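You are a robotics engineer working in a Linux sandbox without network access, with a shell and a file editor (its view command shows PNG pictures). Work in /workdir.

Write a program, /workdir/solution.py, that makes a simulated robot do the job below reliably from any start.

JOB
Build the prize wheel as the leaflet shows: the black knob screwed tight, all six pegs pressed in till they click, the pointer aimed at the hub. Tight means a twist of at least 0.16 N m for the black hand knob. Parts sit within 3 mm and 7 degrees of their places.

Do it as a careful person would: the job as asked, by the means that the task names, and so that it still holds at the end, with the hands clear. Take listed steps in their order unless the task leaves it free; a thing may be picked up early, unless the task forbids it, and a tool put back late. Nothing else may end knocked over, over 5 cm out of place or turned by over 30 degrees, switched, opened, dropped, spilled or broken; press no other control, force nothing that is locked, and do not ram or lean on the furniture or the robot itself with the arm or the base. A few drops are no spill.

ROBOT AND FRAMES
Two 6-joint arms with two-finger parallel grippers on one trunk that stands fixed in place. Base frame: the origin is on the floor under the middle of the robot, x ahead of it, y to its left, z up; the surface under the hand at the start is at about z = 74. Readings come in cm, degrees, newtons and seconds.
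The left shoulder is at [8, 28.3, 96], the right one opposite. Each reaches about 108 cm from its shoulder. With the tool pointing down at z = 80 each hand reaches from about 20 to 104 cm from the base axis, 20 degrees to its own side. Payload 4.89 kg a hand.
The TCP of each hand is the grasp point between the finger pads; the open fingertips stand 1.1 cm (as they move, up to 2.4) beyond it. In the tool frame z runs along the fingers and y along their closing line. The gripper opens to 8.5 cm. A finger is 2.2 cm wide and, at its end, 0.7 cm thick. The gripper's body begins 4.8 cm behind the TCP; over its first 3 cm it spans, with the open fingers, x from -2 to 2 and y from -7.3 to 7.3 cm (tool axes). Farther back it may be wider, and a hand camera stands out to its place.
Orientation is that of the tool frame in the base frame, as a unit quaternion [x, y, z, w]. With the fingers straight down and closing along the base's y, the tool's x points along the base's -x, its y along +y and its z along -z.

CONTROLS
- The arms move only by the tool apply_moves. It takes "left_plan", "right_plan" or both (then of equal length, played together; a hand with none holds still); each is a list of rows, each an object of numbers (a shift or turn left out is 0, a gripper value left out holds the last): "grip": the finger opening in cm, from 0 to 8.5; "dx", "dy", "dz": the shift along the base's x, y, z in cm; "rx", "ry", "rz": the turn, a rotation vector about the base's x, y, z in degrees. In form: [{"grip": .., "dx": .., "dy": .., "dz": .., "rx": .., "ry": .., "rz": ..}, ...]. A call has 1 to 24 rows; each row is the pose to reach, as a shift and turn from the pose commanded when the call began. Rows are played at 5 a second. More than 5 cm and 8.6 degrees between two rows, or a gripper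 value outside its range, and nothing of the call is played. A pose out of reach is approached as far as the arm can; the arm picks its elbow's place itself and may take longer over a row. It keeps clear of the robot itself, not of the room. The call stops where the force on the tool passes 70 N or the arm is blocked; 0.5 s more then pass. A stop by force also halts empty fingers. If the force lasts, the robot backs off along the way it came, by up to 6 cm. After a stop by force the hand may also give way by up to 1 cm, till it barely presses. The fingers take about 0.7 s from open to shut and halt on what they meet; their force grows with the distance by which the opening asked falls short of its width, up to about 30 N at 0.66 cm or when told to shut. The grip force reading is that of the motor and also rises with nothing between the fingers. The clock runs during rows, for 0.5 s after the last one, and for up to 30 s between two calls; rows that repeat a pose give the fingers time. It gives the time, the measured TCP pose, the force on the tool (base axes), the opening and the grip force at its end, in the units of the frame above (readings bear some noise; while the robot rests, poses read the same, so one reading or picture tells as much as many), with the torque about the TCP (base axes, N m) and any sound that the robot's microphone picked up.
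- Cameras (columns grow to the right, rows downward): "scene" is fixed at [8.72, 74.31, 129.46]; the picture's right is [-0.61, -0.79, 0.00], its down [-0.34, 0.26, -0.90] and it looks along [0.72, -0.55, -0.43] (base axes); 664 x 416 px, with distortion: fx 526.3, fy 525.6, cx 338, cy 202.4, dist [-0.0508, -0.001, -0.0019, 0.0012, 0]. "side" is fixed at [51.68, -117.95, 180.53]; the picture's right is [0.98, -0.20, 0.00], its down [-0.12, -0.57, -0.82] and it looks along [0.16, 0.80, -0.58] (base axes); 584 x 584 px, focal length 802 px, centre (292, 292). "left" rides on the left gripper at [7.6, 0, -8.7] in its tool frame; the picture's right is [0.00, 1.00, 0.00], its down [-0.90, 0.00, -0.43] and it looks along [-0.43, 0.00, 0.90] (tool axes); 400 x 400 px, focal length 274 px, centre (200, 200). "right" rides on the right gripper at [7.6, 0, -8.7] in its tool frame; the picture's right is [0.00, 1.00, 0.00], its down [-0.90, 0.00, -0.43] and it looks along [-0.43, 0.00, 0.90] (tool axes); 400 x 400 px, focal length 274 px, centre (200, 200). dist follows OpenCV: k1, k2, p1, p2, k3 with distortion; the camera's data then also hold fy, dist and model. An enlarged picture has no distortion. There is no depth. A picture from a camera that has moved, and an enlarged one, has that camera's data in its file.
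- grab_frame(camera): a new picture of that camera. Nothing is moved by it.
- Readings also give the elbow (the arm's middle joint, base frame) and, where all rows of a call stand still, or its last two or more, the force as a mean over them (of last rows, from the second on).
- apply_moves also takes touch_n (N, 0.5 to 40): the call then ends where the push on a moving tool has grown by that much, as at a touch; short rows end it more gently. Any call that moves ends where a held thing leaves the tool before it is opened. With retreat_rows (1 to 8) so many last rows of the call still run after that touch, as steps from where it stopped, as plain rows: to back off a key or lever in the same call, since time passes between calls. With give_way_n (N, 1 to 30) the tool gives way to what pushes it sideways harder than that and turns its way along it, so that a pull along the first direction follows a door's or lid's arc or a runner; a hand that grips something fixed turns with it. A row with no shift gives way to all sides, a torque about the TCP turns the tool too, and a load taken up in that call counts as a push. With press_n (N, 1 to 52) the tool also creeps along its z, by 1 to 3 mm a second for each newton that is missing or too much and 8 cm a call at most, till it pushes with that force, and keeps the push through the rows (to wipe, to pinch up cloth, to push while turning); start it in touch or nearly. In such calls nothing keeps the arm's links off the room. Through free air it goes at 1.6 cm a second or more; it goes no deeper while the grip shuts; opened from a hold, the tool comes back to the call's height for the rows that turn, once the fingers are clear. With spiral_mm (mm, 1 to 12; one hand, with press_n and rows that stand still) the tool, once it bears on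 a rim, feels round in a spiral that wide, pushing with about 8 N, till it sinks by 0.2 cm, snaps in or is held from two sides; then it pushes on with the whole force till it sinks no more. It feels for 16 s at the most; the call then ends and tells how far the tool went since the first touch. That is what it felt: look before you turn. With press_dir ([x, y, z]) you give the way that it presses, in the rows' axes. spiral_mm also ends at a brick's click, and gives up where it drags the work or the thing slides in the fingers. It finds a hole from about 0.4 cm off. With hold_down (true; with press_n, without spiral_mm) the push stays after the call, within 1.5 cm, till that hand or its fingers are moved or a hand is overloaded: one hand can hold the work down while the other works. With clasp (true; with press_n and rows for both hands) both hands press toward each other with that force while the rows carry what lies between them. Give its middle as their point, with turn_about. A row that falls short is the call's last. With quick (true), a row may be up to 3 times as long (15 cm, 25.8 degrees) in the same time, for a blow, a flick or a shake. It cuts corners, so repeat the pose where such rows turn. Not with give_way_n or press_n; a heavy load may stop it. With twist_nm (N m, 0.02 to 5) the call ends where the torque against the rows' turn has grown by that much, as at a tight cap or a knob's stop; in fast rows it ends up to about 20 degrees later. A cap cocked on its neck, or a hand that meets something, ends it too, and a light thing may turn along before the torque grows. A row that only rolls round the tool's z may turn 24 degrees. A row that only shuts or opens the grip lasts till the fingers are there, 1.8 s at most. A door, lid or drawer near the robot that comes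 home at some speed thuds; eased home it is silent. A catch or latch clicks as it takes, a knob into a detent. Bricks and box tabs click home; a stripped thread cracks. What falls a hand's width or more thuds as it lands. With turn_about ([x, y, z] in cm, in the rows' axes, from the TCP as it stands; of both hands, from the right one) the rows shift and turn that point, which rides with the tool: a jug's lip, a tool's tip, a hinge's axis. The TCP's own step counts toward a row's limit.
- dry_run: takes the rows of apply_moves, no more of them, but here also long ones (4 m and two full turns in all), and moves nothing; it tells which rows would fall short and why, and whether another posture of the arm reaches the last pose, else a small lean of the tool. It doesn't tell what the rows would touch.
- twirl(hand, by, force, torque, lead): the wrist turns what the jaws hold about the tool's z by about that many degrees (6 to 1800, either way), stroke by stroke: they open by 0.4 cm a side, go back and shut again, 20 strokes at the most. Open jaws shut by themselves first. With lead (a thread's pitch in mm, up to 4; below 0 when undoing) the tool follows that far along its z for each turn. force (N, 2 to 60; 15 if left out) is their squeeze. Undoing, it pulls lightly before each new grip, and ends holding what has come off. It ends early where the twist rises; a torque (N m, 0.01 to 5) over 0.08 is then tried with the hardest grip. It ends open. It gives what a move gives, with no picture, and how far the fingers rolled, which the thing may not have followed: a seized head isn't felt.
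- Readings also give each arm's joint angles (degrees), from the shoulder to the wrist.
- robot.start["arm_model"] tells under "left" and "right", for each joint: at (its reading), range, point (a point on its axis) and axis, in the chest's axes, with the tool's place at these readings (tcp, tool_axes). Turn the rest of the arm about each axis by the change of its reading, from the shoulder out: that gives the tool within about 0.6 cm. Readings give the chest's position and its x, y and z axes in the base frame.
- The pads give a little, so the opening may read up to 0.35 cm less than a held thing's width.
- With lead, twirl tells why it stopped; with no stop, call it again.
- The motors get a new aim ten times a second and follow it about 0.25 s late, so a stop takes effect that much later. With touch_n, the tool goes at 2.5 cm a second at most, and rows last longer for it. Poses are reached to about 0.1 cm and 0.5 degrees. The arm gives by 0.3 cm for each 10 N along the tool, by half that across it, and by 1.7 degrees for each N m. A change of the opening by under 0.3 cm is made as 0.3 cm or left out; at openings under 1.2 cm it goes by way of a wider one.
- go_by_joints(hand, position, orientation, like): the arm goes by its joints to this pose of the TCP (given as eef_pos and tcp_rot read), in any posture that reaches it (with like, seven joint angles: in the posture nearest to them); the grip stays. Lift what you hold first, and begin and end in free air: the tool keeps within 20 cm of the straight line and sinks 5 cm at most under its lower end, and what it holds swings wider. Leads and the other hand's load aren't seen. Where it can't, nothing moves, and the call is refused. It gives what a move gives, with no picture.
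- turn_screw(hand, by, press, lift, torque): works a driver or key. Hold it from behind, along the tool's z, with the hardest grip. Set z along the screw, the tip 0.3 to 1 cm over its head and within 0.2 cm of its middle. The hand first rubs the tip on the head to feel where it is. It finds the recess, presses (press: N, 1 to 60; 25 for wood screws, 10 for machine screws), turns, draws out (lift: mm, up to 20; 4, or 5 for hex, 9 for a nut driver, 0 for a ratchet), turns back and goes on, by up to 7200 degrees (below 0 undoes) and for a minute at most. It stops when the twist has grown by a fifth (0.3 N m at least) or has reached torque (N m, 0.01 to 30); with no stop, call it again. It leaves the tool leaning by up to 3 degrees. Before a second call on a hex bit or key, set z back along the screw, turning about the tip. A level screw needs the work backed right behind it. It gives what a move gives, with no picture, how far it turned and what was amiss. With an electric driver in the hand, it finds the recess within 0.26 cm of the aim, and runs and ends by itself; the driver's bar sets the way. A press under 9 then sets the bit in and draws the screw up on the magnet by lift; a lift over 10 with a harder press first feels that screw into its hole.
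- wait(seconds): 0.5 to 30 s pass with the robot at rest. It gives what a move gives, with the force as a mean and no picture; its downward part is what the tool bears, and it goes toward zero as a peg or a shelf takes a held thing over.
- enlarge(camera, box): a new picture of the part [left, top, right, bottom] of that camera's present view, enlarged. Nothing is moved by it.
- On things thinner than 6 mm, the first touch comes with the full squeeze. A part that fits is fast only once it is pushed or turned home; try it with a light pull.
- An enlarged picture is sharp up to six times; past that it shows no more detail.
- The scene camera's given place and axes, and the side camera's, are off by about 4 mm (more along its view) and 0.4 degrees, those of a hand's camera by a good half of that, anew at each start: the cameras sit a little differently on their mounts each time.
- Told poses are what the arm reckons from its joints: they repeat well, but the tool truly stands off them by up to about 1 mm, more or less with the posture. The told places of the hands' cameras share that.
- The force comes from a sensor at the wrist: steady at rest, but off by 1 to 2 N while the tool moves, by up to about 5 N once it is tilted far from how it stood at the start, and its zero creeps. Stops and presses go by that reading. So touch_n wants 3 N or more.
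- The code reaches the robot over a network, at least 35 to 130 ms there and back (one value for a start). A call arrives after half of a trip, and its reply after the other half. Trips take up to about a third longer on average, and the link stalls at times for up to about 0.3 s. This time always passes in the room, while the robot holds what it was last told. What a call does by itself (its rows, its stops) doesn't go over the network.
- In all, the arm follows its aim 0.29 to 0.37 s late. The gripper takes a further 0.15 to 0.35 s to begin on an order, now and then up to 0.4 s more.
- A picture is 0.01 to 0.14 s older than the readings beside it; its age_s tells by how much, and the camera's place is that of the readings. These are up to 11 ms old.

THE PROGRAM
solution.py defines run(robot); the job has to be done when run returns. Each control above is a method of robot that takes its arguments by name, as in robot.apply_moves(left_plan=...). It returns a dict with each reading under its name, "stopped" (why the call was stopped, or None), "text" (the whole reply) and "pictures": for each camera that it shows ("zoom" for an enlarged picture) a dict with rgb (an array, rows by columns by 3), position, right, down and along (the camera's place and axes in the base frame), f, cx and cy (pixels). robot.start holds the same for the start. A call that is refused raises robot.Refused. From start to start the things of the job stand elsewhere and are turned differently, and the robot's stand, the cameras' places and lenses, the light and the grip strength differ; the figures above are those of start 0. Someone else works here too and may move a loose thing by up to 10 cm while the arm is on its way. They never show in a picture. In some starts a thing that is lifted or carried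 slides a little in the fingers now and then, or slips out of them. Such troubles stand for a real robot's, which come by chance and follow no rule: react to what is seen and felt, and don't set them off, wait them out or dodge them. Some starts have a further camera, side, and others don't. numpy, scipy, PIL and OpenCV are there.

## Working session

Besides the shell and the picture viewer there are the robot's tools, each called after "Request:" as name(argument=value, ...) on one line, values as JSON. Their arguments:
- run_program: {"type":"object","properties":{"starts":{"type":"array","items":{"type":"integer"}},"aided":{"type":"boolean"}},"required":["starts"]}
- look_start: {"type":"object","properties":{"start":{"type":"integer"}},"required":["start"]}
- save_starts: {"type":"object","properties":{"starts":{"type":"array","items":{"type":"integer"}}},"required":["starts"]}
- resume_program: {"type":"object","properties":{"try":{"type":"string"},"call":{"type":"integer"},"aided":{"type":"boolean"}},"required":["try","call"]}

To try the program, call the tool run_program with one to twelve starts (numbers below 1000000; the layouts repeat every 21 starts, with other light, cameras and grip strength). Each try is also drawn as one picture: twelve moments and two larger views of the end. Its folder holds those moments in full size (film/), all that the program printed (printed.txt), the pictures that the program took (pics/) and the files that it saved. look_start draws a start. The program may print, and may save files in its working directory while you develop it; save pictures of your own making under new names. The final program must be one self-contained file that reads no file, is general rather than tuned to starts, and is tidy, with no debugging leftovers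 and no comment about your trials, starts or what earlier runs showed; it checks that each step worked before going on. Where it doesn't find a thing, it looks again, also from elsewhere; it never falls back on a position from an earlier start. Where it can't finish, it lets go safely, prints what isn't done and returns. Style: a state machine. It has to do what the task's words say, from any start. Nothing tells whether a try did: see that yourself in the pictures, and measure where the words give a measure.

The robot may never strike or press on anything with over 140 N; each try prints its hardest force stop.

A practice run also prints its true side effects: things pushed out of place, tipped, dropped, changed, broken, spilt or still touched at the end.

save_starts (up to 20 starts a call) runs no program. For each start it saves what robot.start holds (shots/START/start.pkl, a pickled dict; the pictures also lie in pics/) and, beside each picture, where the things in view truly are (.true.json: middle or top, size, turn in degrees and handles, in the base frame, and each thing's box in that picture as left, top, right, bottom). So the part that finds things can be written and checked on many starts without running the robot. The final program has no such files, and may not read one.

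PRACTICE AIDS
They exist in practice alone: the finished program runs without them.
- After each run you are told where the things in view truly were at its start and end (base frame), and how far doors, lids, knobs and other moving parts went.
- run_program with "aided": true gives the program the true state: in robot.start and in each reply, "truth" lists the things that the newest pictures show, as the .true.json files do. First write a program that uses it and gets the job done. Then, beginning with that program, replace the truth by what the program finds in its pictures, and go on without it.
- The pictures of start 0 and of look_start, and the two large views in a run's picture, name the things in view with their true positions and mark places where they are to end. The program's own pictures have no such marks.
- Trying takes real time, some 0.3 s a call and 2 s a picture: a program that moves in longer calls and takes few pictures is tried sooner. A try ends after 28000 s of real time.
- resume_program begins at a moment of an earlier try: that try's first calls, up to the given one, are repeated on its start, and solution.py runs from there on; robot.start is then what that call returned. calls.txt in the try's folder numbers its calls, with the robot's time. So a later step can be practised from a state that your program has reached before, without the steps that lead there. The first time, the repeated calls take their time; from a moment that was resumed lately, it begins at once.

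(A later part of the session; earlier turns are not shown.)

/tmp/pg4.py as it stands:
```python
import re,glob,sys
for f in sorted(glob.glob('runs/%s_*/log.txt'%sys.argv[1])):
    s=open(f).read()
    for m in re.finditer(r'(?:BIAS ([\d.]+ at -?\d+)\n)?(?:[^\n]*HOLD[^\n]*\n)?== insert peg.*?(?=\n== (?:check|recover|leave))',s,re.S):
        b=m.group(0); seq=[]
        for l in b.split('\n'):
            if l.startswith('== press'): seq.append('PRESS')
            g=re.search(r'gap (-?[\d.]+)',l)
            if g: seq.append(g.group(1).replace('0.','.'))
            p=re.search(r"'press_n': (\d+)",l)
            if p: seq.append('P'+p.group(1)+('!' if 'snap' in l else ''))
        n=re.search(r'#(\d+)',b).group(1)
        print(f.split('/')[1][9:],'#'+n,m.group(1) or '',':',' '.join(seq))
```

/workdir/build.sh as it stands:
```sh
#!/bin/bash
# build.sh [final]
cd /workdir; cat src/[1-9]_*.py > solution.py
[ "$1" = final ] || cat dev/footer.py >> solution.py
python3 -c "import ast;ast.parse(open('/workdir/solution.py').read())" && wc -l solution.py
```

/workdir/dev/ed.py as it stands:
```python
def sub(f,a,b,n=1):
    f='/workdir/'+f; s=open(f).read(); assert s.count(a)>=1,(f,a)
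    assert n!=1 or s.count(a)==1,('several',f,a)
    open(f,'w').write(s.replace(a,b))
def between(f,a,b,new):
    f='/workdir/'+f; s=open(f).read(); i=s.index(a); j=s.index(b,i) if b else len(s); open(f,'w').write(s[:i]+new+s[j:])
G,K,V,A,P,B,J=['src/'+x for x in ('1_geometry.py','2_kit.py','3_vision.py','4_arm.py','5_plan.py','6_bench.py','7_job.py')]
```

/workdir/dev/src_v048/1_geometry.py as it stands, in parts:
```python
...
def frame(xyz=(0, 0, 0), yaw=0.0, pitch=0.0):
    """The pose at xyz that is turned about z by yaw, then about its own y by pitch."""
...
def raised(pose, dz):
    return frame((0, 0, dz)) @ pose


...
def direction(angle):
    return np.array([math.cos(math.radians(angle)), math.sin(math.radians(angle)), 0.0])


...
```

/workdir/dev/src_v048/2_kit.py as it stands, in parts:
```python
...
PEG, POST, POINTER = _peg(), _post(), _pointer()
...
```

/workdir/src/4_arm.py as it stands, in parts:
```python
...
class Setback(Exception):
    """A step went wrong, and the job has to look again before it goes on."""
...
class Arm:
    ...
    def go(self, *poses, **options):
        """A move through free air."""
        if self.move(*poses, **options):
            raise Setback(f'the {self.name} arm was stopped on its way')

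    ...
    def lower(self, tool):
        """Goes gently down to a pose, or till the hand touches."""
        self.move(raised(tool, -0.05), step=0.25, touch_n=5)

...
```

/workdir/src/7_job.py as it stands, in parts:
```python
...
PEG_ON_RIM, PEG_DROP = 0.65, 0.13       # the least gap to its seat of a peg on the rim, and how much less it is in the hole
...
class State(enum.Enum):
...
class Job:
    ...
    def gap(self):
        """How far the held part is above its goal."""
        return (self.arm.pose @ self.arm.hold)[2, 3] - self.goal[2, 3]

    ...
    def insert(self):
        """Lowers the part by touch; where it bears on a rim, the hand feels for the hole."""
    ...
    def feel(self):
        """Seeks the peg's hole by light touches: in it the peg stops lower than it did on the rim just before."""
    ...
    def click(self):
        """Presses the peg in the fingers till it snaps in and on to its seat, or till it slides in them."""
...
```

Request:
run_program(starts=[143,148,153,149,150,145,154,155])

```text
start 143: the program ran to its end; ended at 1227 s after 598 calls; force stops 0; side effects: none; picture: runs/071_start143/film.png
truly, at the start (base frame, cm): walnut wheel base middle [90.2, 10.2, 77.6], turned -73.0 degrees; white bearing disc middle [71.2, 22.1, 74.4], turned -177.0 degrees; rainbow wheel middle [88.5, 38.4, 75.4], turned -23.0 degrees; thick brass washer middle [93.5, -21.5, 76.3], turned -90.0 degrees; square pointer post middle [93.5, -11.3, 77.3], turned -90.0 degrees; red pointer middle [93.1, -16.5, 76.6], turned 0.0 degrees; white wheel peg middle [76.2, -13.4, 76.2], turned -90.0 degrees; white wheel peg middle [80.8, -13.4, 76.2], turned -90.0 degrees; white wheel peg middle [76.2, -18.0, 76.2], turned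 -90.0 degrees; white wheel peg middle [80.8, -18.0, 76.2], turned -90.0 degrees; white wheel peg middle [76.2, -22.6, 76.2], turned -90.0 degrees; white wheel peg middle [80.8, -22.6, 76.2], turned -90.0 degrees; black hand knob middle [69.2, -6.0, 75.3], turned 26.0 degrees
truly, at the end (base frame, cm): walnut wheel base middle [90.2, 10.2, 77.6], turned -73.0 degrees; white bearing disc middle [89.7, 12.0, 76.4], turned 170.0 degrees; rainbow wheel middle [89.6, 12.0, 78.2], turned -74.0 degrees; thick brass washer middle [89.6, 12.0, 79.8], turned -118.0 degrees; square pointer post middle [92.9, 1.3, 77.2], turned -164.0 degrees; red pointer middle [92.8, 1.7, 79.1], turned -73.0 degrees; white wheel peg middle [94.8, 17.4, 78.4], turned -59.0 degrees; white wheel peg middle [96.8, 10.3, 78.4], turned -71.0 degrees; white wheel peg middle [91.7, 4.9, 78.4], turned -90.0 degrees; white wheel peg middle [84.5, 6.7, 78.4], turned -73.0 degrees; white wheel peg middle [87.6, 19.1, 78.4], turned -59.0 degrees; white wheel peg middle [82.5, 13.8, 78.4], turned -55.0 degrees; black hand knob middle [89.6, 12.0, 81.5], turned 55.0 degrees; gold ball finial middle [73.5, 57.0, 75.1], turned -90.0 degrees; gold ball finial middle [73.5, 62.5, 75.1], turned -90.0 degrees; candy chalkboard middle [73.5, 71.3, 78.4], turned -90.0 degrees
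#381 feel: the peg does not go in
#596 the prize wheel is built: the knob bore 0.27 N m, 6 pegs were heard to click

start 148: the program ran to its end; ended at 1085 s after 506 calls; force stops 0; side effects: none; picture: runs/071_start148/film.png
truly, at the start (base frame, cm): walnut wheel base middle [82.0, 11.5, 77.6], turned -93.0 degrees; white bearing disc middle [68.7, 34.3, 74.4], turned 69.0 degrees; rainbow wheel middle [90.7, 37.7, 75.4], turned -95.0 degrees; thick brass washer middle [88.5, -16.5, 76.3], turned -90.0 degrees; square pointer post middle [88.5, -6.3, 77.3], turned -90.0 degrees; red pointer middle [88.9, -12.0, 76.6], turned 3.0 degrees; white wheel peg middle [71.2, -8.4, 76.2], turned -90.0 degrees; white wheel peg middle [75.8, -8.4, 76.2], turned -90.0 degrees; white wheel peg middle [71.2, -13.0, 76.2], turned -90.0 degrees; white wheel peg middle [75.8, -13.0, 76.2], turned -90.0 degrees; white wheel peg middle [71.2, -17.6, 76.2], turned -90.0 degrees; white wheel peg middle [75.8, -17.6, 76.2], turned -90.0 degrees; black hand knob middle [60.9, 3.1, 75.3], turned -146.0 degrees
truly, at the end (base frame, cm): walnut wheel base middle [82.1, 11.4, 77.6], turned -94.0 degrees; white bearing disc middle [82.2, 13.3, 76.4], turned 50.0 degrees; rainbow wheel middle [82.2, 13.3, 78.2], turned -93.0 degrees; thick brass washer middle [82.2, 13.3, 79.8], turned -103.0 degrees; square pointer post middle [81.4, 2.2, 77.2], turned -4.0 degrees; red pointer middle [81.4, 2.5, 79.1], turned -94.0 degrees; white wheel peg middle [88.8, 16.7, 78.4], turned -62.0 degrees; white wheel peg middle [76.0, 17.4, 78.4], turned -66.0 degrees; white wheel peg middle [88.4, 9.3, 78.4], turned -79.0 degrees; white wheel peg middle [75.6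, 10.0, 78.4], turned -78.0 degrees; white wheel peg middle [82.6, 20.7, 78.4], turned -62.0 degrees; white wheel peg middle [81.8, 5.9, 78.4], turned -79.0 degrees; black hand knob middle [82.2, 13.3, 81.5], turned -143.0 degrees; gold ball finial middle [68.5, 62.0, 75.1], turned -90.0 degrees
#504 the prize wheel is built: the knob bore 0.28 N m, 6 pegs were heard to click

start 153: the program ran to its end; ended at 983 s after 485 calls; force stops 0; side effects: none; picture: runs/071_start153/film.png
truly, at the start (base frame, cm): walnut wheel base middle [80.9, 7.5, 77.6], turned -70.0 degrees; white bearing disc middle [63.1, 7.8, 74.4], turned -5.0 degrees; rainbow wheel middle [75.9, 35.2, 75.4], turned -99.0 degrees; thick brass washer middle [83.7, -26.6, 76.3], turned 88.0 degrees; square pointer post middle [83.5, -16.3, 77.3], turned -90.0 degrees; red pointer middle [83.1, -21.5, 76.6], turned 0.0 degrees; white wheel peg middle [66.2, -18.4, 76.2], turned -90.0 degrees; white wheel peg middle [70.8, -18.4, 76.2], turned -90.0 degrees; white wheel peg middle [66.2, -23.0, 76.2], turned -90.0 degrees; white wheel peg middle [70.8, -23.0, 76.2], turned -90.0 degrees; white wheel peg middle [66.2, -27.6, 76.2], turned -90.0 degrees; white wheel peg middle [70.8, -27.6, 76.2], turned -90.0 degrees; black hand knob middle [64.6, -11.5, 75.3], turned 131.0 degrees; gold ball finial middle [63.5, 52.0, 75.1], turned -90.0 degrees
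truly, at the end (base frame, cm): walnut wheel base middle [80.7, 7.5, 77.6], turned -72.0 degrees; white bearing disc middle [80.2, 9.3, 76.4], turned -3.0 degrees; rainbow wheel middle [80.1, 9.3, 78.2], turned -73.0 degrees; thick brass washer middle [80.1, 9.3, 79.8], turned 167.0 degrees; square pointer post middle [83.6, -1.4, 77.2], turned 17.0 degrees; red pointer middle [83.5, -1.0, 79.1], turned -72.0 degrees; white wheel peg middle [82.3, 2.2, 78.4], turned -89.0 degrees; white wheel peg middle [87.3, 7.7, 78.4], turned -75.0 degrees; white wheel peg middle [85.1, 14.7, 78.4], turned -57.0 degrees; white wheel peg middle [75.1, 3.8, 78.4], turned -76.0 degrees; white wheel peg middle [77.9, 16.3, 78.4], turned -47.0 degrees; white wheel peg middle [72.9, 10.9, 78.4], turned -58.0 degrees; black hand knob middle [80.1, 9.3, 81.5], turned 176.0 degrees; gold ball finial middle [63.5, 52.0, 75.1], turned -90.0 degrees; gold ball finial middle [63.5, 57.5, 75.1], turned -90.0 degrees; candy chalkboard middle [63.5, 66.3, 78.4], turned -90.0 degrees
#483 the prize wheel is built: the knob bore 0.26 N m, 6 pegs were heard to click

start 149: the program ran to its end; ended at 944 s after 481 calls; force stops 0; side effects: none; picture: runs/071_start149/film.png
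truly, at the start (base frame, cm): walnut wheel base middle [86.5, 15.8, 77.6], turned -176.0 degrees; white bearing disc middle [73.4, 36.7, 74.4], turned 16.0 degrees; rainbow wheel middle [88.1, 45.7, 75.4], turned 171.0 degrees; thick brass washer middle [88.5, -11.5, 76.3], turned -90.0 degrees; square pointer post middle [88.5, -1.3, 77.3], turned -90.0 degrees; red pointer middle [88.5, -5.6, 76.6], turned -4.0 degrees; white wheel peg middle [71.2, -3.4, 76.2], turned -90.0 degrees; white wheel peg middle [75.8, -3.4, 76.2], turned -90.0 degrees; white wheel peg middle [71.2, -8.0, 76.2], turned -90.0 degrees; white wheel peg middle [75.8, -8.0, 76.2], turned -90.0 degrees; white wheel peg middle [71.2, -12.6, 76.2], turned -90.0 degrees; white wheel peg middle [75.8, -12.6, 76.2], turned -90.0 degrees; black hand knob middle [68.3, 15.3, 75.3], turned -150.0 degrees
truly, at the end (base frame, cm): walnut wheel base middle [86.4, 15.8, 77.6], turned -177.0 degrees; white bearing disc middle [88.4, 15.9, 76.4], turned 4.0 degrees; rainbow wheel middle [88.3, 15.9, 78.2], turned -177.0 degrees; thick brass washer middle [88.3, 15.9, 79.8], turned -58.0 degrees; square pointer post middle [77.1, 15.2, 77.2], turned -87.0 degrees; red pointer middle [77.4, 15.2, 79.1], turned -177.0 degrees; white wheel peg middle [91.6, 22.5, 78.4], turned -43.0 degrees; white wheel peg middle [84.2, 22.1, 78.4], turned -70.0 degrees; white wheel peg middle [80.9, 15.5, 78.4], turned -58.0 degrees; white wheel peg middle [85.0, 9.3, 78.4], turned -73.0 degrees; white wheel peg middle [95.7, 16.4, 78.4], turned -52.0 degrees; white wheel peg middle [92.4, 9.7, 78.4], turned -58.0 degrees; black hand knob middle [88.3, 15.9, 81.5], turned -112.0 degrees
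#316 feel: the peg does not go in
#479 the prize wheel is built: the knob bore 0.29 N m, 6 pegs were heard to click

start 150: the program ran to its end; ended at 1082 s after 542 calls; force stops 0; side effects: none; picture: runs/071_start150/film.png
truly, at the start (base frame, cm): walnut wheel base middle [87.0, 4.1, 77.6], turned -92.0 degrees; white bearing disc middle [67.1, 12.7, 74.4], turned 119.0 degrees; rainbow wheel middle [77.4, 30.9, 75.4], turned 11.0 degrees; thick brass washer middle [88.5, -25.9, 76.3], turned -89.0 degrees; square pointer post middle [88.5, -16.3, 77.3], turned -90.0 degrees; red pointer middle [88.1, -21.5, 76.6], turned 0.0 degrees; white wheel peg middle [71.2, -18.4, 76.2], turned -90.0 degrees; white wheel peg middle [75.8, -18.4, 76.2], turned -90.0 degrees; white wheel peg middle [71.2, -23.0, 76.2], turned -90.0 degrees; white wheel peg middle [75.8, -23.0, 76.2], turned -90.0 degrees; white wheel peg middle [71.2, -27.6, 76.2], turned -90.0 degrees; white wheel peg middle [75.8, -27.6, 76.2], turned -90.0 degrees; black hand knob middle [68.9, 2.1, 75.3], turned 132.0 degrees
truly, at the end (base frame, cm): walnut wheel base middle [87.0, 4.1, 77.6], turned -93.0 degrees; white bearing disc middle [87.1, 6.0, 76.4], turned 116.0 degrees; rainbow wheel middle [87.1, 6.0, 78.2], turned -92.0 degrees; thick brass washer middle [87.1, 6.0, 79.8], turned -135.0 degrees; square pointer post middle [86.4, -5.2, 77.2], turned -3.0 degrees; red pointer middle [86.5, -4.9, 79.1], turned -93.0 degrees; white wheel peg middle [87.3, 13.4, 78.4], turned -60.0 degrees; white wheel peg middle [80.8, 9.9, 78.4], turned -76.0 degrees; white wheel peg middle [93.6, 9.5, 78.4], turned -63.0 degrees; white wheel peg middle [80.6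, 2.5, 78.4], turned -62.0 degrees; white wheel peg middle [93.4, 2.1, 78.5], turned -62.0 degrees; white wheel peg middle [86.9, -1.4, 78.4], turned -78.0 degrees; black hand knob middle [87.1, 6.0, 81.5], turned 157.0 degrees; gold ball finial middle [68.5, 52.0, 75.1], turned -90.0 degrees; gold ball finial middle [68.5, 57.5, 75.1], turned -90.0 degrees; candy chalkboard middle [68.5, 66.3, 78.4], turned -90.0 degrees
#314 feel: the peg does not go in
#540 the prize wheel is built: the knob bore 0.26 N m, 6 pegs were heard to click

start 145: the program ran to its end; ended at 1274 s after 631 calls; force stops 0; side effects: none; picture: runs/071_start145/film.png
truly, at the start (base frame, cm): walnut wheel base middle [83.6, 8.2, 77.6], turned -92.0 degrees; white bearing disc middle [66.3, 15.8, 74.4], turned -151.0 degrees; rainbow wheel middle [79.4, 40.1, 75.4], turned 140.0 degrees; thick brass washer middle [83.5, -21.5, 76.3], turned -90.0 degrees; square pointer post middle [83.5, -11.3, 77.3], turned -90.0 degrees; red pointer middle [83.9, -16.4, 76.6], turned 4.0 degrees; white wheel peg middle [66.2, -13.4, 76.2], turned -90.0 degrees; white wheel peg middle [70.8, -13.4, 76.2], turned -90.0 degrees; white wheel peg middle [66.2, -18.0, 76.2], turned -90.0 degrees; white wheel peg middle [70.8, -18.0, 76.2], turned -90.0 degrees; white wheel peg middle [66.2, -22.6, 76.2], turned -90.0 degrees; white wheel peg middle [70.8, -22.6, 76.2], turned -90.0 degrees; black hand knob middle [66.1, 5.1, 75.3], turned -16.0 degrees
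truly, at the end (base frame, cm): walnut wheel base middle [83.5, 8.2, 77.6], turned -93.0 degrees; white bearing disc middle [83.7, 10.1, 76.4], turned -155.0 degrees; rainbow wheel middle [83.6, 10.0, 78.2], turned -93.0 degrees; thick brass washer middle [83.6, 10.0, 79.8], turned -3.0 degrees; square pointer post middle [83.0, -1.1, 77.2], turned -3.0 degrees; red pointer middle [83.0, -0.8, 79.1], turned -93.0 degrees; white wheel peg middle [89.8, 6.0, 78.5], turned -57.0 degrees; white wheel peg middle [77.5, 14.1, 78.4], turned -62.0 degrees; white wheel peg middle [84.0, 17.4, 78.4], turned -48.0 degrees; white wheel peg middle [90.2, 13.4, 78.4], turned -45.0 degrees; white wheel peg middle [77.0, 6.7, 78.5], turned -47.0 degrees; white wheel peg middle [83.2, 2.7, 78.4], turned -65.0 degrees; black hand knob middle [83.6, 10.1, 81.5], turned -24.0 degrees; gold ball finial middle [63.5, 57.0, 75.1], turned -90.0 degrees; gold ball finial middle [63.5, 62.5, 75.1], turned -90.0 degrees; candy chalkboard middle [63.5, 71.3, 78.4], turned -90.0 degrees
#283 feel: the peg does not go in
#365 feel: the peg does not go in
#558 feel: the peg does not go in
#629 the prize wheel is built: the knob bore 0.26 N m, 6 pegs were heard to click

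start 154: the program ran to its end; ended at 1053 s after 537 calls; force stops 0; side effects: none; picture: runs/071_start154/film.png
truly, at the start (base frame, cm): walnut wheel base middle [80.5, -1.0, 77.6], turned -96.0 degrees; white bearing disc middle [74.6, 37.6, 74.4], turned -179.0 degrees; rainbow wheel middle [91.2, 30.7, 75.4], turned -140.0 degrees; thick brass washer middle [88.5, -26.5, 76.3], turned -90.0 degrees; square pointer post middle [88.5, -16.3, 77.3], turned -90.0 degrees; red pointer middle [88.1, -21.5, 76.6], turned 0.0 degrees; white wheel peg middle [71.2, -18.4, 76.2], turned -90.0 degrees; white wheel peg middle [75.8, -18.4, 76.2], turned -90.0 degrees; white wheel peg middle [71.2, -23.0, 76.2], turned -90.0 degrees; white wheel peg middle [75.8, -23.0, 76.2], turned -90.0 degrees; white wheel peg middle [71.2, -27.6, 76.2], turned -90.0 degrees; white wheel peg middle [75.8, -27.6, 76.2], turned -90.0 degrees; black hand knob middle [65.0, -5.4, 75.3], turned -46.0 degrees
truly, at the end (base frame, cm): walnut wheel base middle [80.5, -1.0, 77.6], turned -97.0 degrees; white bearing disc middle [80.8, 0.9, 76.4], turned 145.0 degrees; rainbow wheel middle [80.8, 0.9, 78.2], turned -101.0 degrees; thick brass washer middle [80.8, 0.9, 79.8], turned -131.0 degrees; square pointer post middle [79.3, -10.2, 77.2], turned -7.0 degrees; red pointer middle [79.3, -9.8, 79.1], turned -97.0 degrees; white wheel peg middle [75.2, 5.7, 78.4], turned -68.0 degrees; white wheel peg middle [87.7, 3.4, 78.4], turned -89.0 degrees; white wheel peg middle [86.4, -3.9, 78.4], turned -71.0 degrees; white wheel peg middle [73.8, -1.5, 78.4], turned -68.0 degrees; white wheel peg middle [79.4, -6.3, 78.4], turned -101.0 degrees; white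 wheel peg middle [82.1, 8.2, 78.4], turned -55.0 degrees; black hand knob middle [80.7, 0.9, 81.5], turned -29.0 degrees; gold ball finial middle [68.5, 52.0, 75.1], turned -90.0 degrees; gold ball finial middle [68.5, 57.5, 75.1], turned -90.0 degrees; candy chalkboard middle [68.5, 66.3, 78.4], turned -90.0 degrees
#250 aim: the peg slipped out of the fingers
#270 drag: the peg was hemmed in
#535 the prize wheel is built: the knob bore 0.26 N m, 6 pegs were heard to click

start 155: the program ran to its end; ended at 1035 s after 491 calls; force stops 0; side effects: none; picture: runs/071_start155/film.png
truly, at the start (base frame, cm): walnut wheel base middle [89.5, 21.3, 77.6], turned -80.0 degrees; white bearing disc middle [71.4, 18.0, 74.4], turned 125.0 degrees; rainbow wheel middle [84.5, 49.1, 75.4], turned 56.0 degrees; thick brass washer middle [93.1, -14.3, 76.3], turned 127.0 degrees; square pointer post middle [93.5, -1.3, 77.3], turned -90.0 degrees; red pointer middle [93.5, -5.6, 76.6], turned -3.0 degrees; white wheel peg middle [76.2, -3.4, 76.2], turned -90.0 degrees; white wheel peg middle [80.8, -3.4, 76.2], turned -90.0 degrees; white wheel peg middle [76.2, -8.0, 76.2], turned -90.0 degrees; white wheel peg middle [80.8, -8.0, 76.2], turned -90.0 degrees; white wheel peg middle [76.2, -12.6, 76.2], turned -90.0 degrees; white wheel peg middle [80.8, -12.6, 76.2], turned -90.0 degrees; black hand knob middle [84.2, 2.4, 75.3], turned 13.0 degrees
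truly, at the end (base frame, cm): walnut wheel base middle [89.5, 21.4, 77.6], turned -84.0 degrees; white bearing disc middle [89.3, 23.2, 76.4], turned 131.0 degrees; rainbow wheel middle [89.3, 23.2, 78.2], turned -83.0 degrees; thick brass washer middle [89.3, 23.2, 79.8], turned 149.0 degrees; square pointer post middle [90.5, 12.1, 77.2], turned -174.0 degrees; red pointer middle [90.4, 12.4, 79.1], turned -84.0 degrees; white wheel peg middle [90.3, 15.9, 78.4], turned -68.0 degrees; white wheel peg middle [95.2, 27.7, 78.4], turned -67.0 degrees; white wheel peg middle [82.5, 26.1, 78.4], turned -69.0 degrees; white wheel peg middle [83.4, 18.7, 78.4], turned -68.0 degrees; white wheel peg middle [96.2, 20.4, 78.4], turned -69.0 degrees; white wheel peg middle [88.4, 30.6, 78.4], turned -51.0 degrees; black hand knob middle [89.3, 23.2, 81.5], turned -19.0 degrees
#428 feel: the peg does not go in
#489 the prize wheel is built: the knob bore 0.25 N m, 6 pegs were heard to click
```

```bash
cd /workdir; python3 /tmp/pg4.py 071
```

```text
143 #225 0.31 at -22 : .71 .73 .71 .71 .70 .70 .70 .70 .72 .71 .71 .70 .70 .69 .70 .69 .70 .68 .70 .46 P12! P12
143 #284 0.21 at 7 : .68 .48 P12! P12
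143 #308 0.17 at 90 : .69 .71 .70 .69 .70 .49 P12! P12
143 #341 0.22 at 282 : .70 .70 .69 .67 .68 .66 .67 .67 .65 .68 .67 .65 .68 .69 .70 .67 .69 .69 .68 .68
143 #387  : .45 .47 .43 .67 .65 .66 .67 .64 .65 .65 .42 P12! P12
143 #432 0.23 at 194 : .72 .71 .73 .71 .71 .72 .71 .72 .73 .70 .69 .71 .71 .51 P12! P12
143 #482 0.18 at 20 : .69 .71 .71 .69 .71 .69 .45 P12! P12
145 #243 0.29 at 43 : .62 .64 .63 .62 .63 .61 .60 .65 .60 .58 .61 .59 .59 .59 .59 .59 .60 .60 .60 .60
145 #289  : .37 .61 .60 .59 .60 .58 .59 .41 P12! P12
145 #325 0.26 at 200 : .68 .67 .65 .64 .65 .65 .65 .66 .64 .66 .64 .65 .64 .63 .63 .64 .67 .65 .69 .65
145 #371  : .38 .38 .39 .59 .61 .36 P12 .03 P15! P12
145 #406 0.30 at 238 : .73 .71 .72 .72 .72 .71 .73 .69 .72 .71 .72 .71 .51 P12! P12
145 #455 0.33 at 285 : .69 .70 .71 .71 .45 P12! P12
145 #487 0.22 at 209 : .69 .66 .68 .42 P12! P12
145 #518 0.26 at 264 : .73 .73 .73 .72 .72 .72 .73 .70 .69 .71 .71 .71 .70 .70 .73 .69 .72 .71 .70 .69
145 #564  : .40 .68 .46 P12! P12
148 #249 0.30 at 239 : .72 .71 .72 .70 .72 .70 .71 .73 .71 .72 .71 .71 .47 P12! P12
148 #295 0.25 at -17 : .68 .47 P12! P12
148 #319 0.22 at 47 : .46 P12! P12
148 #344 0.33 at 194 : .70 .69 .69 .70 .67 .70 .67 .72 .70 .70 .67 .67 .68 .71 .43 P12! P12
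148 #394 0.23 at 81 : .81 .80 .83 .82 .82 .60 P12 .21 P15! P12
148 #430 0.28 at 191 : .71 .71 .72 .71 .71 .72 .74 .48 P12! P12
149 #220 0.31 at 265 : .74 .69 .71 .70 .73 .51 P12! P12
149 #252 0.21 at 1 : .69 .46 P12! P12
149 #276 0.28 at 93 : .73 .72 .69 .71 .71 .71 .70 .71 .70 .71 .71 .71 .70 .71 .71 .69 .70 .70 .72 .74
149 #322  : .49 .50 .47 .51 .70 .45 P12 .08 P15! P12
149 #354 0.27 at -28 : .70 .69 .71 .71 .49 P12! P12
149 #383 0.15 at 62 : .69 .67 .44 P12! P12
149 #409 0.22 at 241 : .70 .70 .72 .74 .70 .70 .48 P12! P12
150 #224 0.32 at 175 : .73 .72 .72 .71 .73 .71 .73 .72 .72 .71 .70 .73 .69 .72 .49 P12! P12
150 #274 0.31 at 161 : .71 .70 .70 .69 .70 .70 .69 .71 .71 .68 .67 .68 .68 .67 .58 .45 .69 .69 .69 .69
150 #320  : .44 .69 .67 .64 .45 P12 .10 P15! P12
150 #353 0.19 at 264 : .65 .67 .66 .67 .64 .67 .45 P12! P12
150 #390 0.17 at 249 : .72 .70 .49 P12! P12
150 #418 0.33 at 72 : .75 .74 .74 .73 .75 .73 .75 .73 .74 .72 .73 .75 .74 .75 .78 .75 .75 .70 .52 P12! P12
150 #476 0.23 at 41 : .71 .71 .70 .72 .69 .72 .70 .48 P12! P12
153 #234 0.27 at 260 : .71 .71 .72 .70 .47 P12! P12
153 #265 0.31 at 117 : .69 .72 .71 .70 .71 .71 .71 .70 .73 .71 .74 .73 .72 .71 .72 .52 P12! P12
153 #320 0.29 at 262 : .72 .73 .72 .73 .73 .73 .47 P12 -.09 P15! P12
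153 #357 0.16 at 198 : .43 P12! P12
153 #382 0.31 at 113 : .67 .67 .68 .68 .67 .46 P12! P12
153 #416 0.18 at 85 : .71 .69 .72 .70 .72 .71 .47 P12! P12
154 #222 0.24 at 189 : .73 .72 .73 .50 P12! P12
154 #315  : .45 .68 .65 .65 .65 .69 .66 .65 .39 P12 .23 P15 -.05 P20 -.45 PRESS P15! P15
154 #361 0.19 at 186 : .71 .70 .71 .48 P12! P12
154 #389 0.17 at 221 : .71 .74 .71 .47 P12! P12
154 #416 0.15 at 161 : .70 .71 .72 .72 .69 .71 .71 .70 .70 .70 .69 .73 .49 P12! P12
154 #466 0.32 at 15 : .77 .76 .75 .78 .76 .77 .78 .78 .77 .52 P12! P12
155 #247 0.22 at 0 : .68 .45 P12! P12
155 #271 0.33 at -10 : .69 .46 P12! P12
155 #294 0.21 at 181 : .72 .70 .69 .47 P12! P12
155 #322 0.30 at 5 : .69 .67 .68 .67 .65 .67 .65 .69 .44 P12! P12
155 #360 0.22 at 197 : .69 .74 .72 .49 P12! P12
155 #388 0.26 at 55 : .70 .69 .69 .70 .70 .70 .69 .70 .67 .67 .67 .66 .68 .68 .68 .68 .67 .66 .66 .66
155 #434  : .42 .42 .42 .62 .41 P12! P12
```

```bash
cd /workdir; cat > /tmp/e6.py <<'E'
import sys; sys.path.insert(0,'/workdir/dev')
from ed import *
between(J, "    def feel(self):", "    def click(self):", '''    def feel(self):
        """Seeks the peg's hole by light touches: in the hole the peg stops lower than on the rim."""
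        arm, rim = self.arm, PEG_ON_RIM
        for distance, angle in PEG_PROBES:
            tool = self.goal @ inv(arm.hold) @ frame(distance * direction(angle))
            arm.go(raised(tool, PEG.stroke + 0.6), step=0.5)
            arm.lower(tool)
            if arm.snapped or self.gap() < rim - PEG_DROP:
                return State.CLICK
            rim = max(rim, self.gap())
        raise Setback('the peg does not go in')

''')
between(J, "PEG_ON_RIM,", "MAX_DRIFT =", '''PEG_ON_RIM, PEG_DROP = 0.65, 0.14       # the least gap of a peg on the rim, and how much less it is in the hole
PEG_PROBES = ((0, 0), (0.18, 0), (0, 0), *((0.18, a) for a in (180, 60, 240, 120, 300)),     # distance and heading
              *((0.33, a) for a in range(0, 360, 30)))
''')
E
python3 /tmp/e6.py; ./build.sh; grep -n "FAR_EDGE" src/*; awk '/press: the peg has fallen/,0' runs/069_start143/log.txt | grep -v "^      fit\|^        ->" | cut -c1-150 | sed -n 1,75p
```

```text
1998 solution.py
src/6_bench.py:3:FAR_EDGE = 104.0            # no hand reaches beyond this
src/6_bench.py:161:        return part.middle[0] < FAR_EDGE and not (hub or lettering or known)
press: the peg has fallen out of its hole
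== recover peg  cpu 29
   #271 t633 l {'touch_n': 7} [90.89 5.11 12.79 y-15.1 l4.4] F[ 0.  -0.2 -0.6] T[0.03, 0.0, -0.02] o0.00  
   #272 t634 l  [87.08 6.15 22.55 y-15.1 l10.0] F[ 0.6 -1.  -0.3] T[0.15, 0.07, 0.01] o8.53  
   #274 t636 l  [88.27 9.93 21.91 y-12.6 l4.9] F[ 0.1 -0.8  0.3] T[0.13, 0.01, 0.0] o8.48  
   #276 t639 l  [89.51 11.96 18.74 y59.0 l0.0] F[ 0.  -0.7  0.7] T[0.1, 0.0, -0.01] o8.48  
== choose peg  cpu 32
== find peg  cpu 32
   #281 t649 l  [43.93 46.06 25.99 y26.6 l0.1] F[ 0.8 -0.7  0. ] T[0.1, 0.1, -0.01] o8.48  
   #282 t654 r  [75.15 -23.22 18.40 y44.9 l5.3] F[ 0.2 -0.4 -1.2] T[0.07, 0.02, -0.02] o8.53  
   #283 t657 r  [92.38 -10.70 14.21 y84.2 l8.6] F[-0.1 -0.5 -1.2] T[0.08, -0.01, -0.02] o8.53  
   #285 t659 r  [88.53 -8.92 14.25 y84.0 l8.6] F[ 0.3 -0.7 -1. ] T[0.12, 0.01, -0.03] o8.53  
      measure v284 peg 2 guesses -> [104.05 -4.59 0.65 y153.4 t90.0] q0.79
   chose [104.05 -4.59 0.65 y153.4 t90.0] 1.00 of ['90,62,1.6:0.66', '76,-18,1.6:0.97', '81,-18,1.6:0.97', '81,-13,1.5:0.95', '81,-23,1.6:0.92', '69,-
== plan peg  cpu 35
== drag peg  cpu 36
drag: the peg was hemmed in
== recover peg  cpu 36
   #288 t662 r {'touch_n': 7} [88.55 -8.93 14.25 y84.0 l8.6] F[ 0.4 -0.8 -0.9] T[0.12, 0.04, -0.02] o8.53  
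   #289 t665 r  [86.58 -9.32 22.90 y13.3 l4.9] F[ 0.5  0.  -1.3] T[0.0, 0.04, -0.01] o8.53  
   #291 t668 r  [85.01 7.27 21.23 y23.4 l14.9] F[-0.1 -0.9 -0.7] T[0.14, -0.04, 0.01] o8.53  
   #293 t671 r  [80.58 8.54 18.67 y-45.1 l8.6] F[ 0.2 -0.1 -0.7] T[0.0, 0.0, 0.0] o8.53  
== choose peg  cpu 39
== find peg  cpu 39
   #298 t679 r  [87.05 -8.81 14.29 y-55.7 l8.3] F[-0.1  0.2 -0.8] T[-0.02, -0.02, -0.01] o8.53  
   #300 t680 r  [89.73 -6.12 14.27 y-55.6 l8.3] F[ 0.   0.  -0.7] T[-0.01, -0.01, 0.01] o8.53  
      measure v299 peg 3 guesses -> [103.15 -4.37 1.60 y173.1 t162.6] q0.61
   chose [101.96 -3.71 0.90 y0.0 t0.0] 0.81 of ['90,62,1.6:0.66', '76,-18,1.6:0.97', '81,-18,1.6:0.97', '69,-8,0.7:0.69', '102,-4,0.7:0.84', '81,-13,1
== find peg  cpu 44
   #303 t687 r  [87.53 -9.42 12.89 y-56.1 l8.3] F[ 0.2  0.9 -0.7] T[-0.14, 0.02, -0.02] o8.53  
   #305 t688 r  [90.29 -6.81 12.88 y-56.1 l8.3] F[-0.2  0.1 -0.9] T[-0.02, -0.06, -0.02] o8.53  
      measure v304 peg 2 guesses -> [104.13 -4.52 0.65 y153.5 t90.0] q0.80
   chose [104.13 -4.52 0.65 y153.5 t90.0] 1.00 of ['90,62,1.6:0.66', '76,-18,1.6:0.97', '81,-18,1.6:0.97', '69,-8,0.7:0.69', '81,-13,1.6:0.98', '81,-2
== plan peg  cpu 49
== drag peg  cpu 49
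drag: the peg was hemmed in
== recover peg  cpu 49
   #308 t692 r {'touch_n': 7} [90.29 -6.81 12.87 y-56.1 l8.3] F[ 0.  0. -1.] T[-0.01, -0.03, -0.02] o8.53  
   #309 t696 r  [88.38 -7.31 22.89 y14.0 l5.2] F[ 0.2 -0.1 -1.2] T[0.02, 0.0, -0.02] o8.53  
   #311 t698 r  [85.03 7.34 21.22 y23.5 l14.9] F[ 0.  -1.  -0.6] T[0.16, -0.02, 0.01] o8.53  
   #313 t703 r  [82.37 11.31 18.21 y154.9 l-16.1] F[ 0.2  0.2 -0.5] T[-0.03, -0.01, -0.01] o8.53  
   #314 t704 r  [82.38 11.32 18.25 y155.0 l-16.1] F[ 0.2  0.1 -0.2] T[-0.02, 0.01, -0.01] o8.53  
== choose peg  cpu 52
== find peg  cpu 52
   #319 t710 r  [91.88 -3.94 12.92 y143.8 l-15.9] F[ 0.2  0.9 -0.4] T[-0.13, 0.0, -0.02] o8.53  
   #321 t712 r  [90.81 -8.25 12.93 y143.9 l-16.0] F[-0.1  0.9 -0.6] T[-0.12, -0.03, -0.02] o8.53  
      measure v320 peg 1 guesses -> [102.22 -3.58 0.65 y-27.0 t90.0] q0.56
   chose [102.22 -3.58 0.65 y-27.0 t90.0] 1.00 of ['90,62,1.6:0.66', '76,-18,1.6:0.97', '69,-8,0.7:0.69', '81,-13,1.6:0.98', '81,-23,1.6:0.94', '81,-1
== plan peg  cpu 55
   #324 t719 r  [66.79 -27.58 19.63 y56.2 l-7.7] F[ 0.5  1.  -1. ] T[-0.16, 0.09, 0.01] o8.53  
   #325 t723 r  [43.99 -45.95 26.01 y-26.6 l0.1] F[ 0.7  0.3 -1.1] T[-0.05, 0.1, 0.0] o8.53  
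   #326 t728 l  [63.97 5.01 23.02 y-21.1 l-0.2] F[ 0.5  0.6 -0.3] T[-0.08, 0.07, -0.02] o8.48  
   grasp right [101.55 -4.37 2.55 y18.0 l30.0] 15.2 False [69.27 0.81 0.65 y-57.0 t90.0]
== pick peg  cpu 57
   #328 t735 l  [43.97 46.01 25.98 y26.5 l-0.2] F[ 0.8 -0.5 -0.1] T[0.08, 0.11, -0.01] o8.48  
   #329 t740 r  [89.98 -11.87 15.06 y7.0 l20.6] F[-0.3 -0.2 -0.4] T[0.01, -0.06, 0.0] o3.84  
   #330 t741 r  [99.17 -5.09 12.97 y13.9 l24.9] F[-0.8 -0.6  0. ] T[0.08, -0.11, 0.0] o3.84  
   #332 t743 r  [101.65 -4.38 5.78 y18.6 l29.9] F[-0.4 -0.9  0.6] T[0.09, 0.0, 0.04] o3.84  
   #333 t745 r  [101.64 -4.37 4.33 y18.6 l29.9] F[ 0.1 -0.4  0.4] T[0.04, 0.05, 0.0] o3.84  
   #334 t746 r {'touch_n': 8} [101.61 -4.37 2.57 y18.6 l29.9] F[ 0.3 -1.   0.7] T[0.12, 0.1, 0.05] o3.84  
   #335 t748 r {'free': False} [101.64 -4.36 2.98 y18.6 l30.2] F[-2.6 -1.6  6.4] T[0.1, 0.01, 0.02] o0.00  
   #336 t750 r {'free': False} [101.64 -4.37 2.99 y18.6 l30.2] F[-0.1 -0.7  0.2] T[0.09, 0.01, 0.02] o3.79  
pick: the fingers did not get hold of the peg
== recover peg  cpu 57
   #337 t755 r {'touch_n': 7} [101.43 -4.49 12.41 y18.6 l30.2] F[ 0.1 -0.7 -0.4] T[0.11, 0.0, 0.02] o3.79  
   #338 t756 r {'touch_n': 7} [101.44 -4.51 12.87 y18.6 l30.2] F[ 0.2 -0.6 -0.3] T[0.08, 0.01, 0.01] o3.79  
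   #339 t758 r  [93.76 -6.35 21.63 y13.7 l20.0] F[ 0.6 -0.1 -0.7] T[0.04, 0.06, -0.01] o8.53  
   #341 t760 r  [85.02 7.32 21.22 y23.5 l14.9] F[ 0.1 -0.7 -0.3] T[0.1, 0.01, 0.01] o8.53  
   #343 t762 r  [86.08 10.35 18.30 y24.9 l14.8] F[ 0.2 -0.6 -0.1] T[0.09, 0.03, 0.01] o8.53  
== choose peg  cpu 61
== find peg  cpu 61
   #348 t770 r  [99.06 -8.64 13.27 y13.8 l25.0] F[-0.7 -0.5 -0.1] T[0.06, -0.07, -0.01] o8.53  
   #350 t771 r  [97.33 -1.83 13.26 y13.8 l25.0] F[ 0.1 -0.9  0.1] T[0.12, 0.02, 0.03] o8.53  
      measure v349 peg 3 guesses -> [104.82 -3.81 -0.95 y0.0 t0.0] q0.64
   chose [103.27 -4.00 0.90 y0.0 t0.0] 0.81 of ['90,62,1.6:0.66', '76,-18,1.6:0.97', '69,-8,0.7:0.69', '81,-13,1.6:0.98', '81,-23,1.6:0.94', '81,-18,1
```

View /workdir/runs/069_start143/film.png

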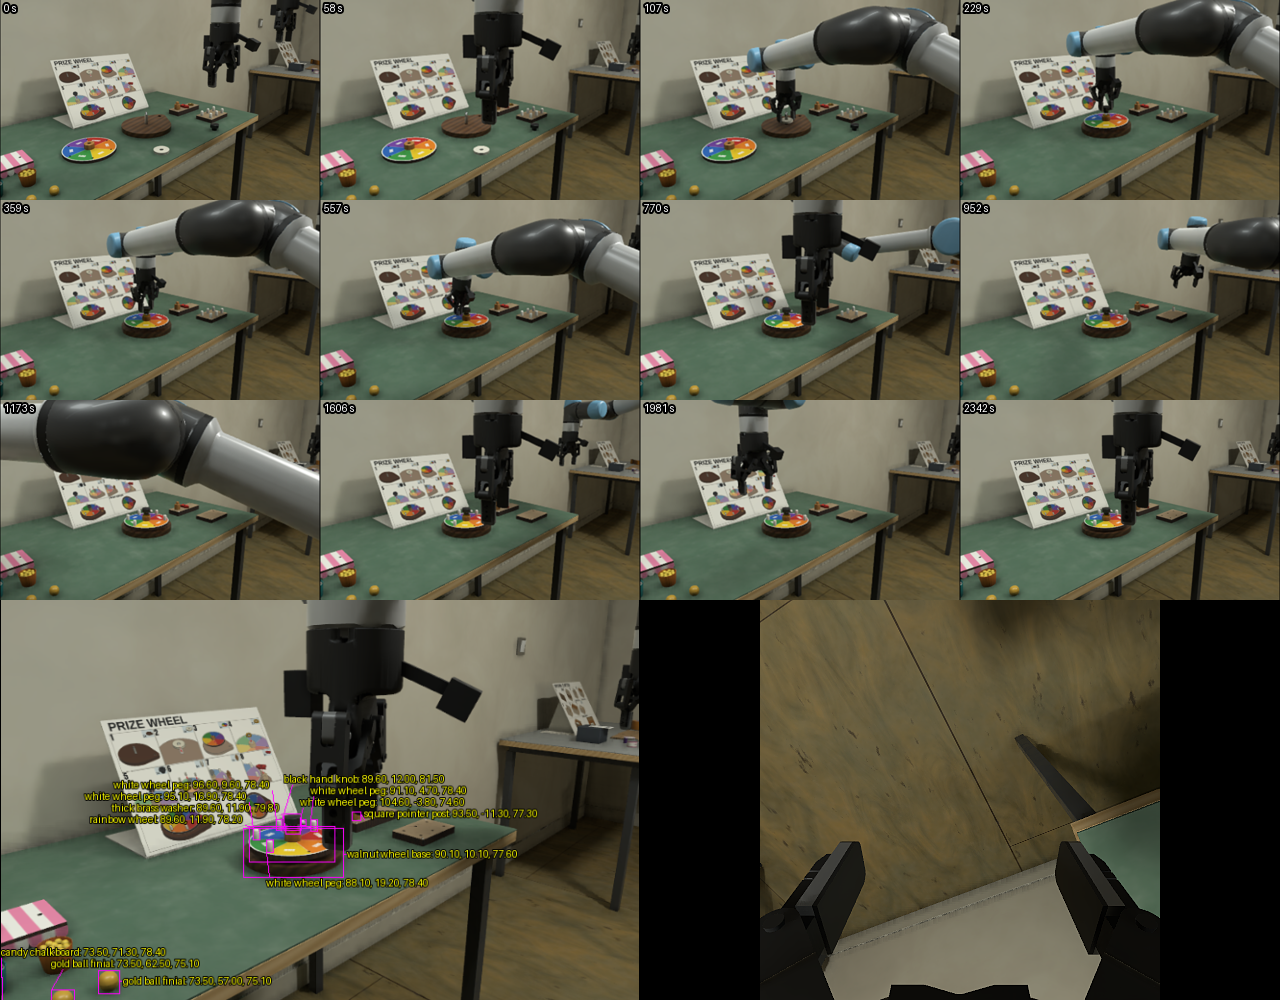

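```bash
cd /workdir; ls; cat build.sh; wc -l src/*.py; ./build.sh final; python3 /tmp/u.py; wc -l solution.py
```

```text
build.sh
dev
pics
runs
shots
solution.py
src
start0
#!/bin/bash
# build.sh [final]
cd /workdir; cat src/[1-9]_*.py > solution.py
[ "$1" = final ] || cat dev/footer.py >> solution.py
python3 -c "import ast;ast.parse(open('/workdir/solution.py').read())" && wc -l solution.py
  125 src/1_geometry.py
  217 src/2_kit.py
  358 src/3_vision.py
  248 src/4_arm.py
  176 src/5_plan.py
  213 src/6_bench.py
  562 src/7_job.py
 1899 total
1899 solution.py
def __init__
def __init__
def __init__
def __init__
def survey
def calibrate
def choose
def pull
def find
def plan
def drag
def pick
def set_down
def thread
def tighten
def feel
def click
def check
def turn_back
def recover
def leave
1899 solution.py
```

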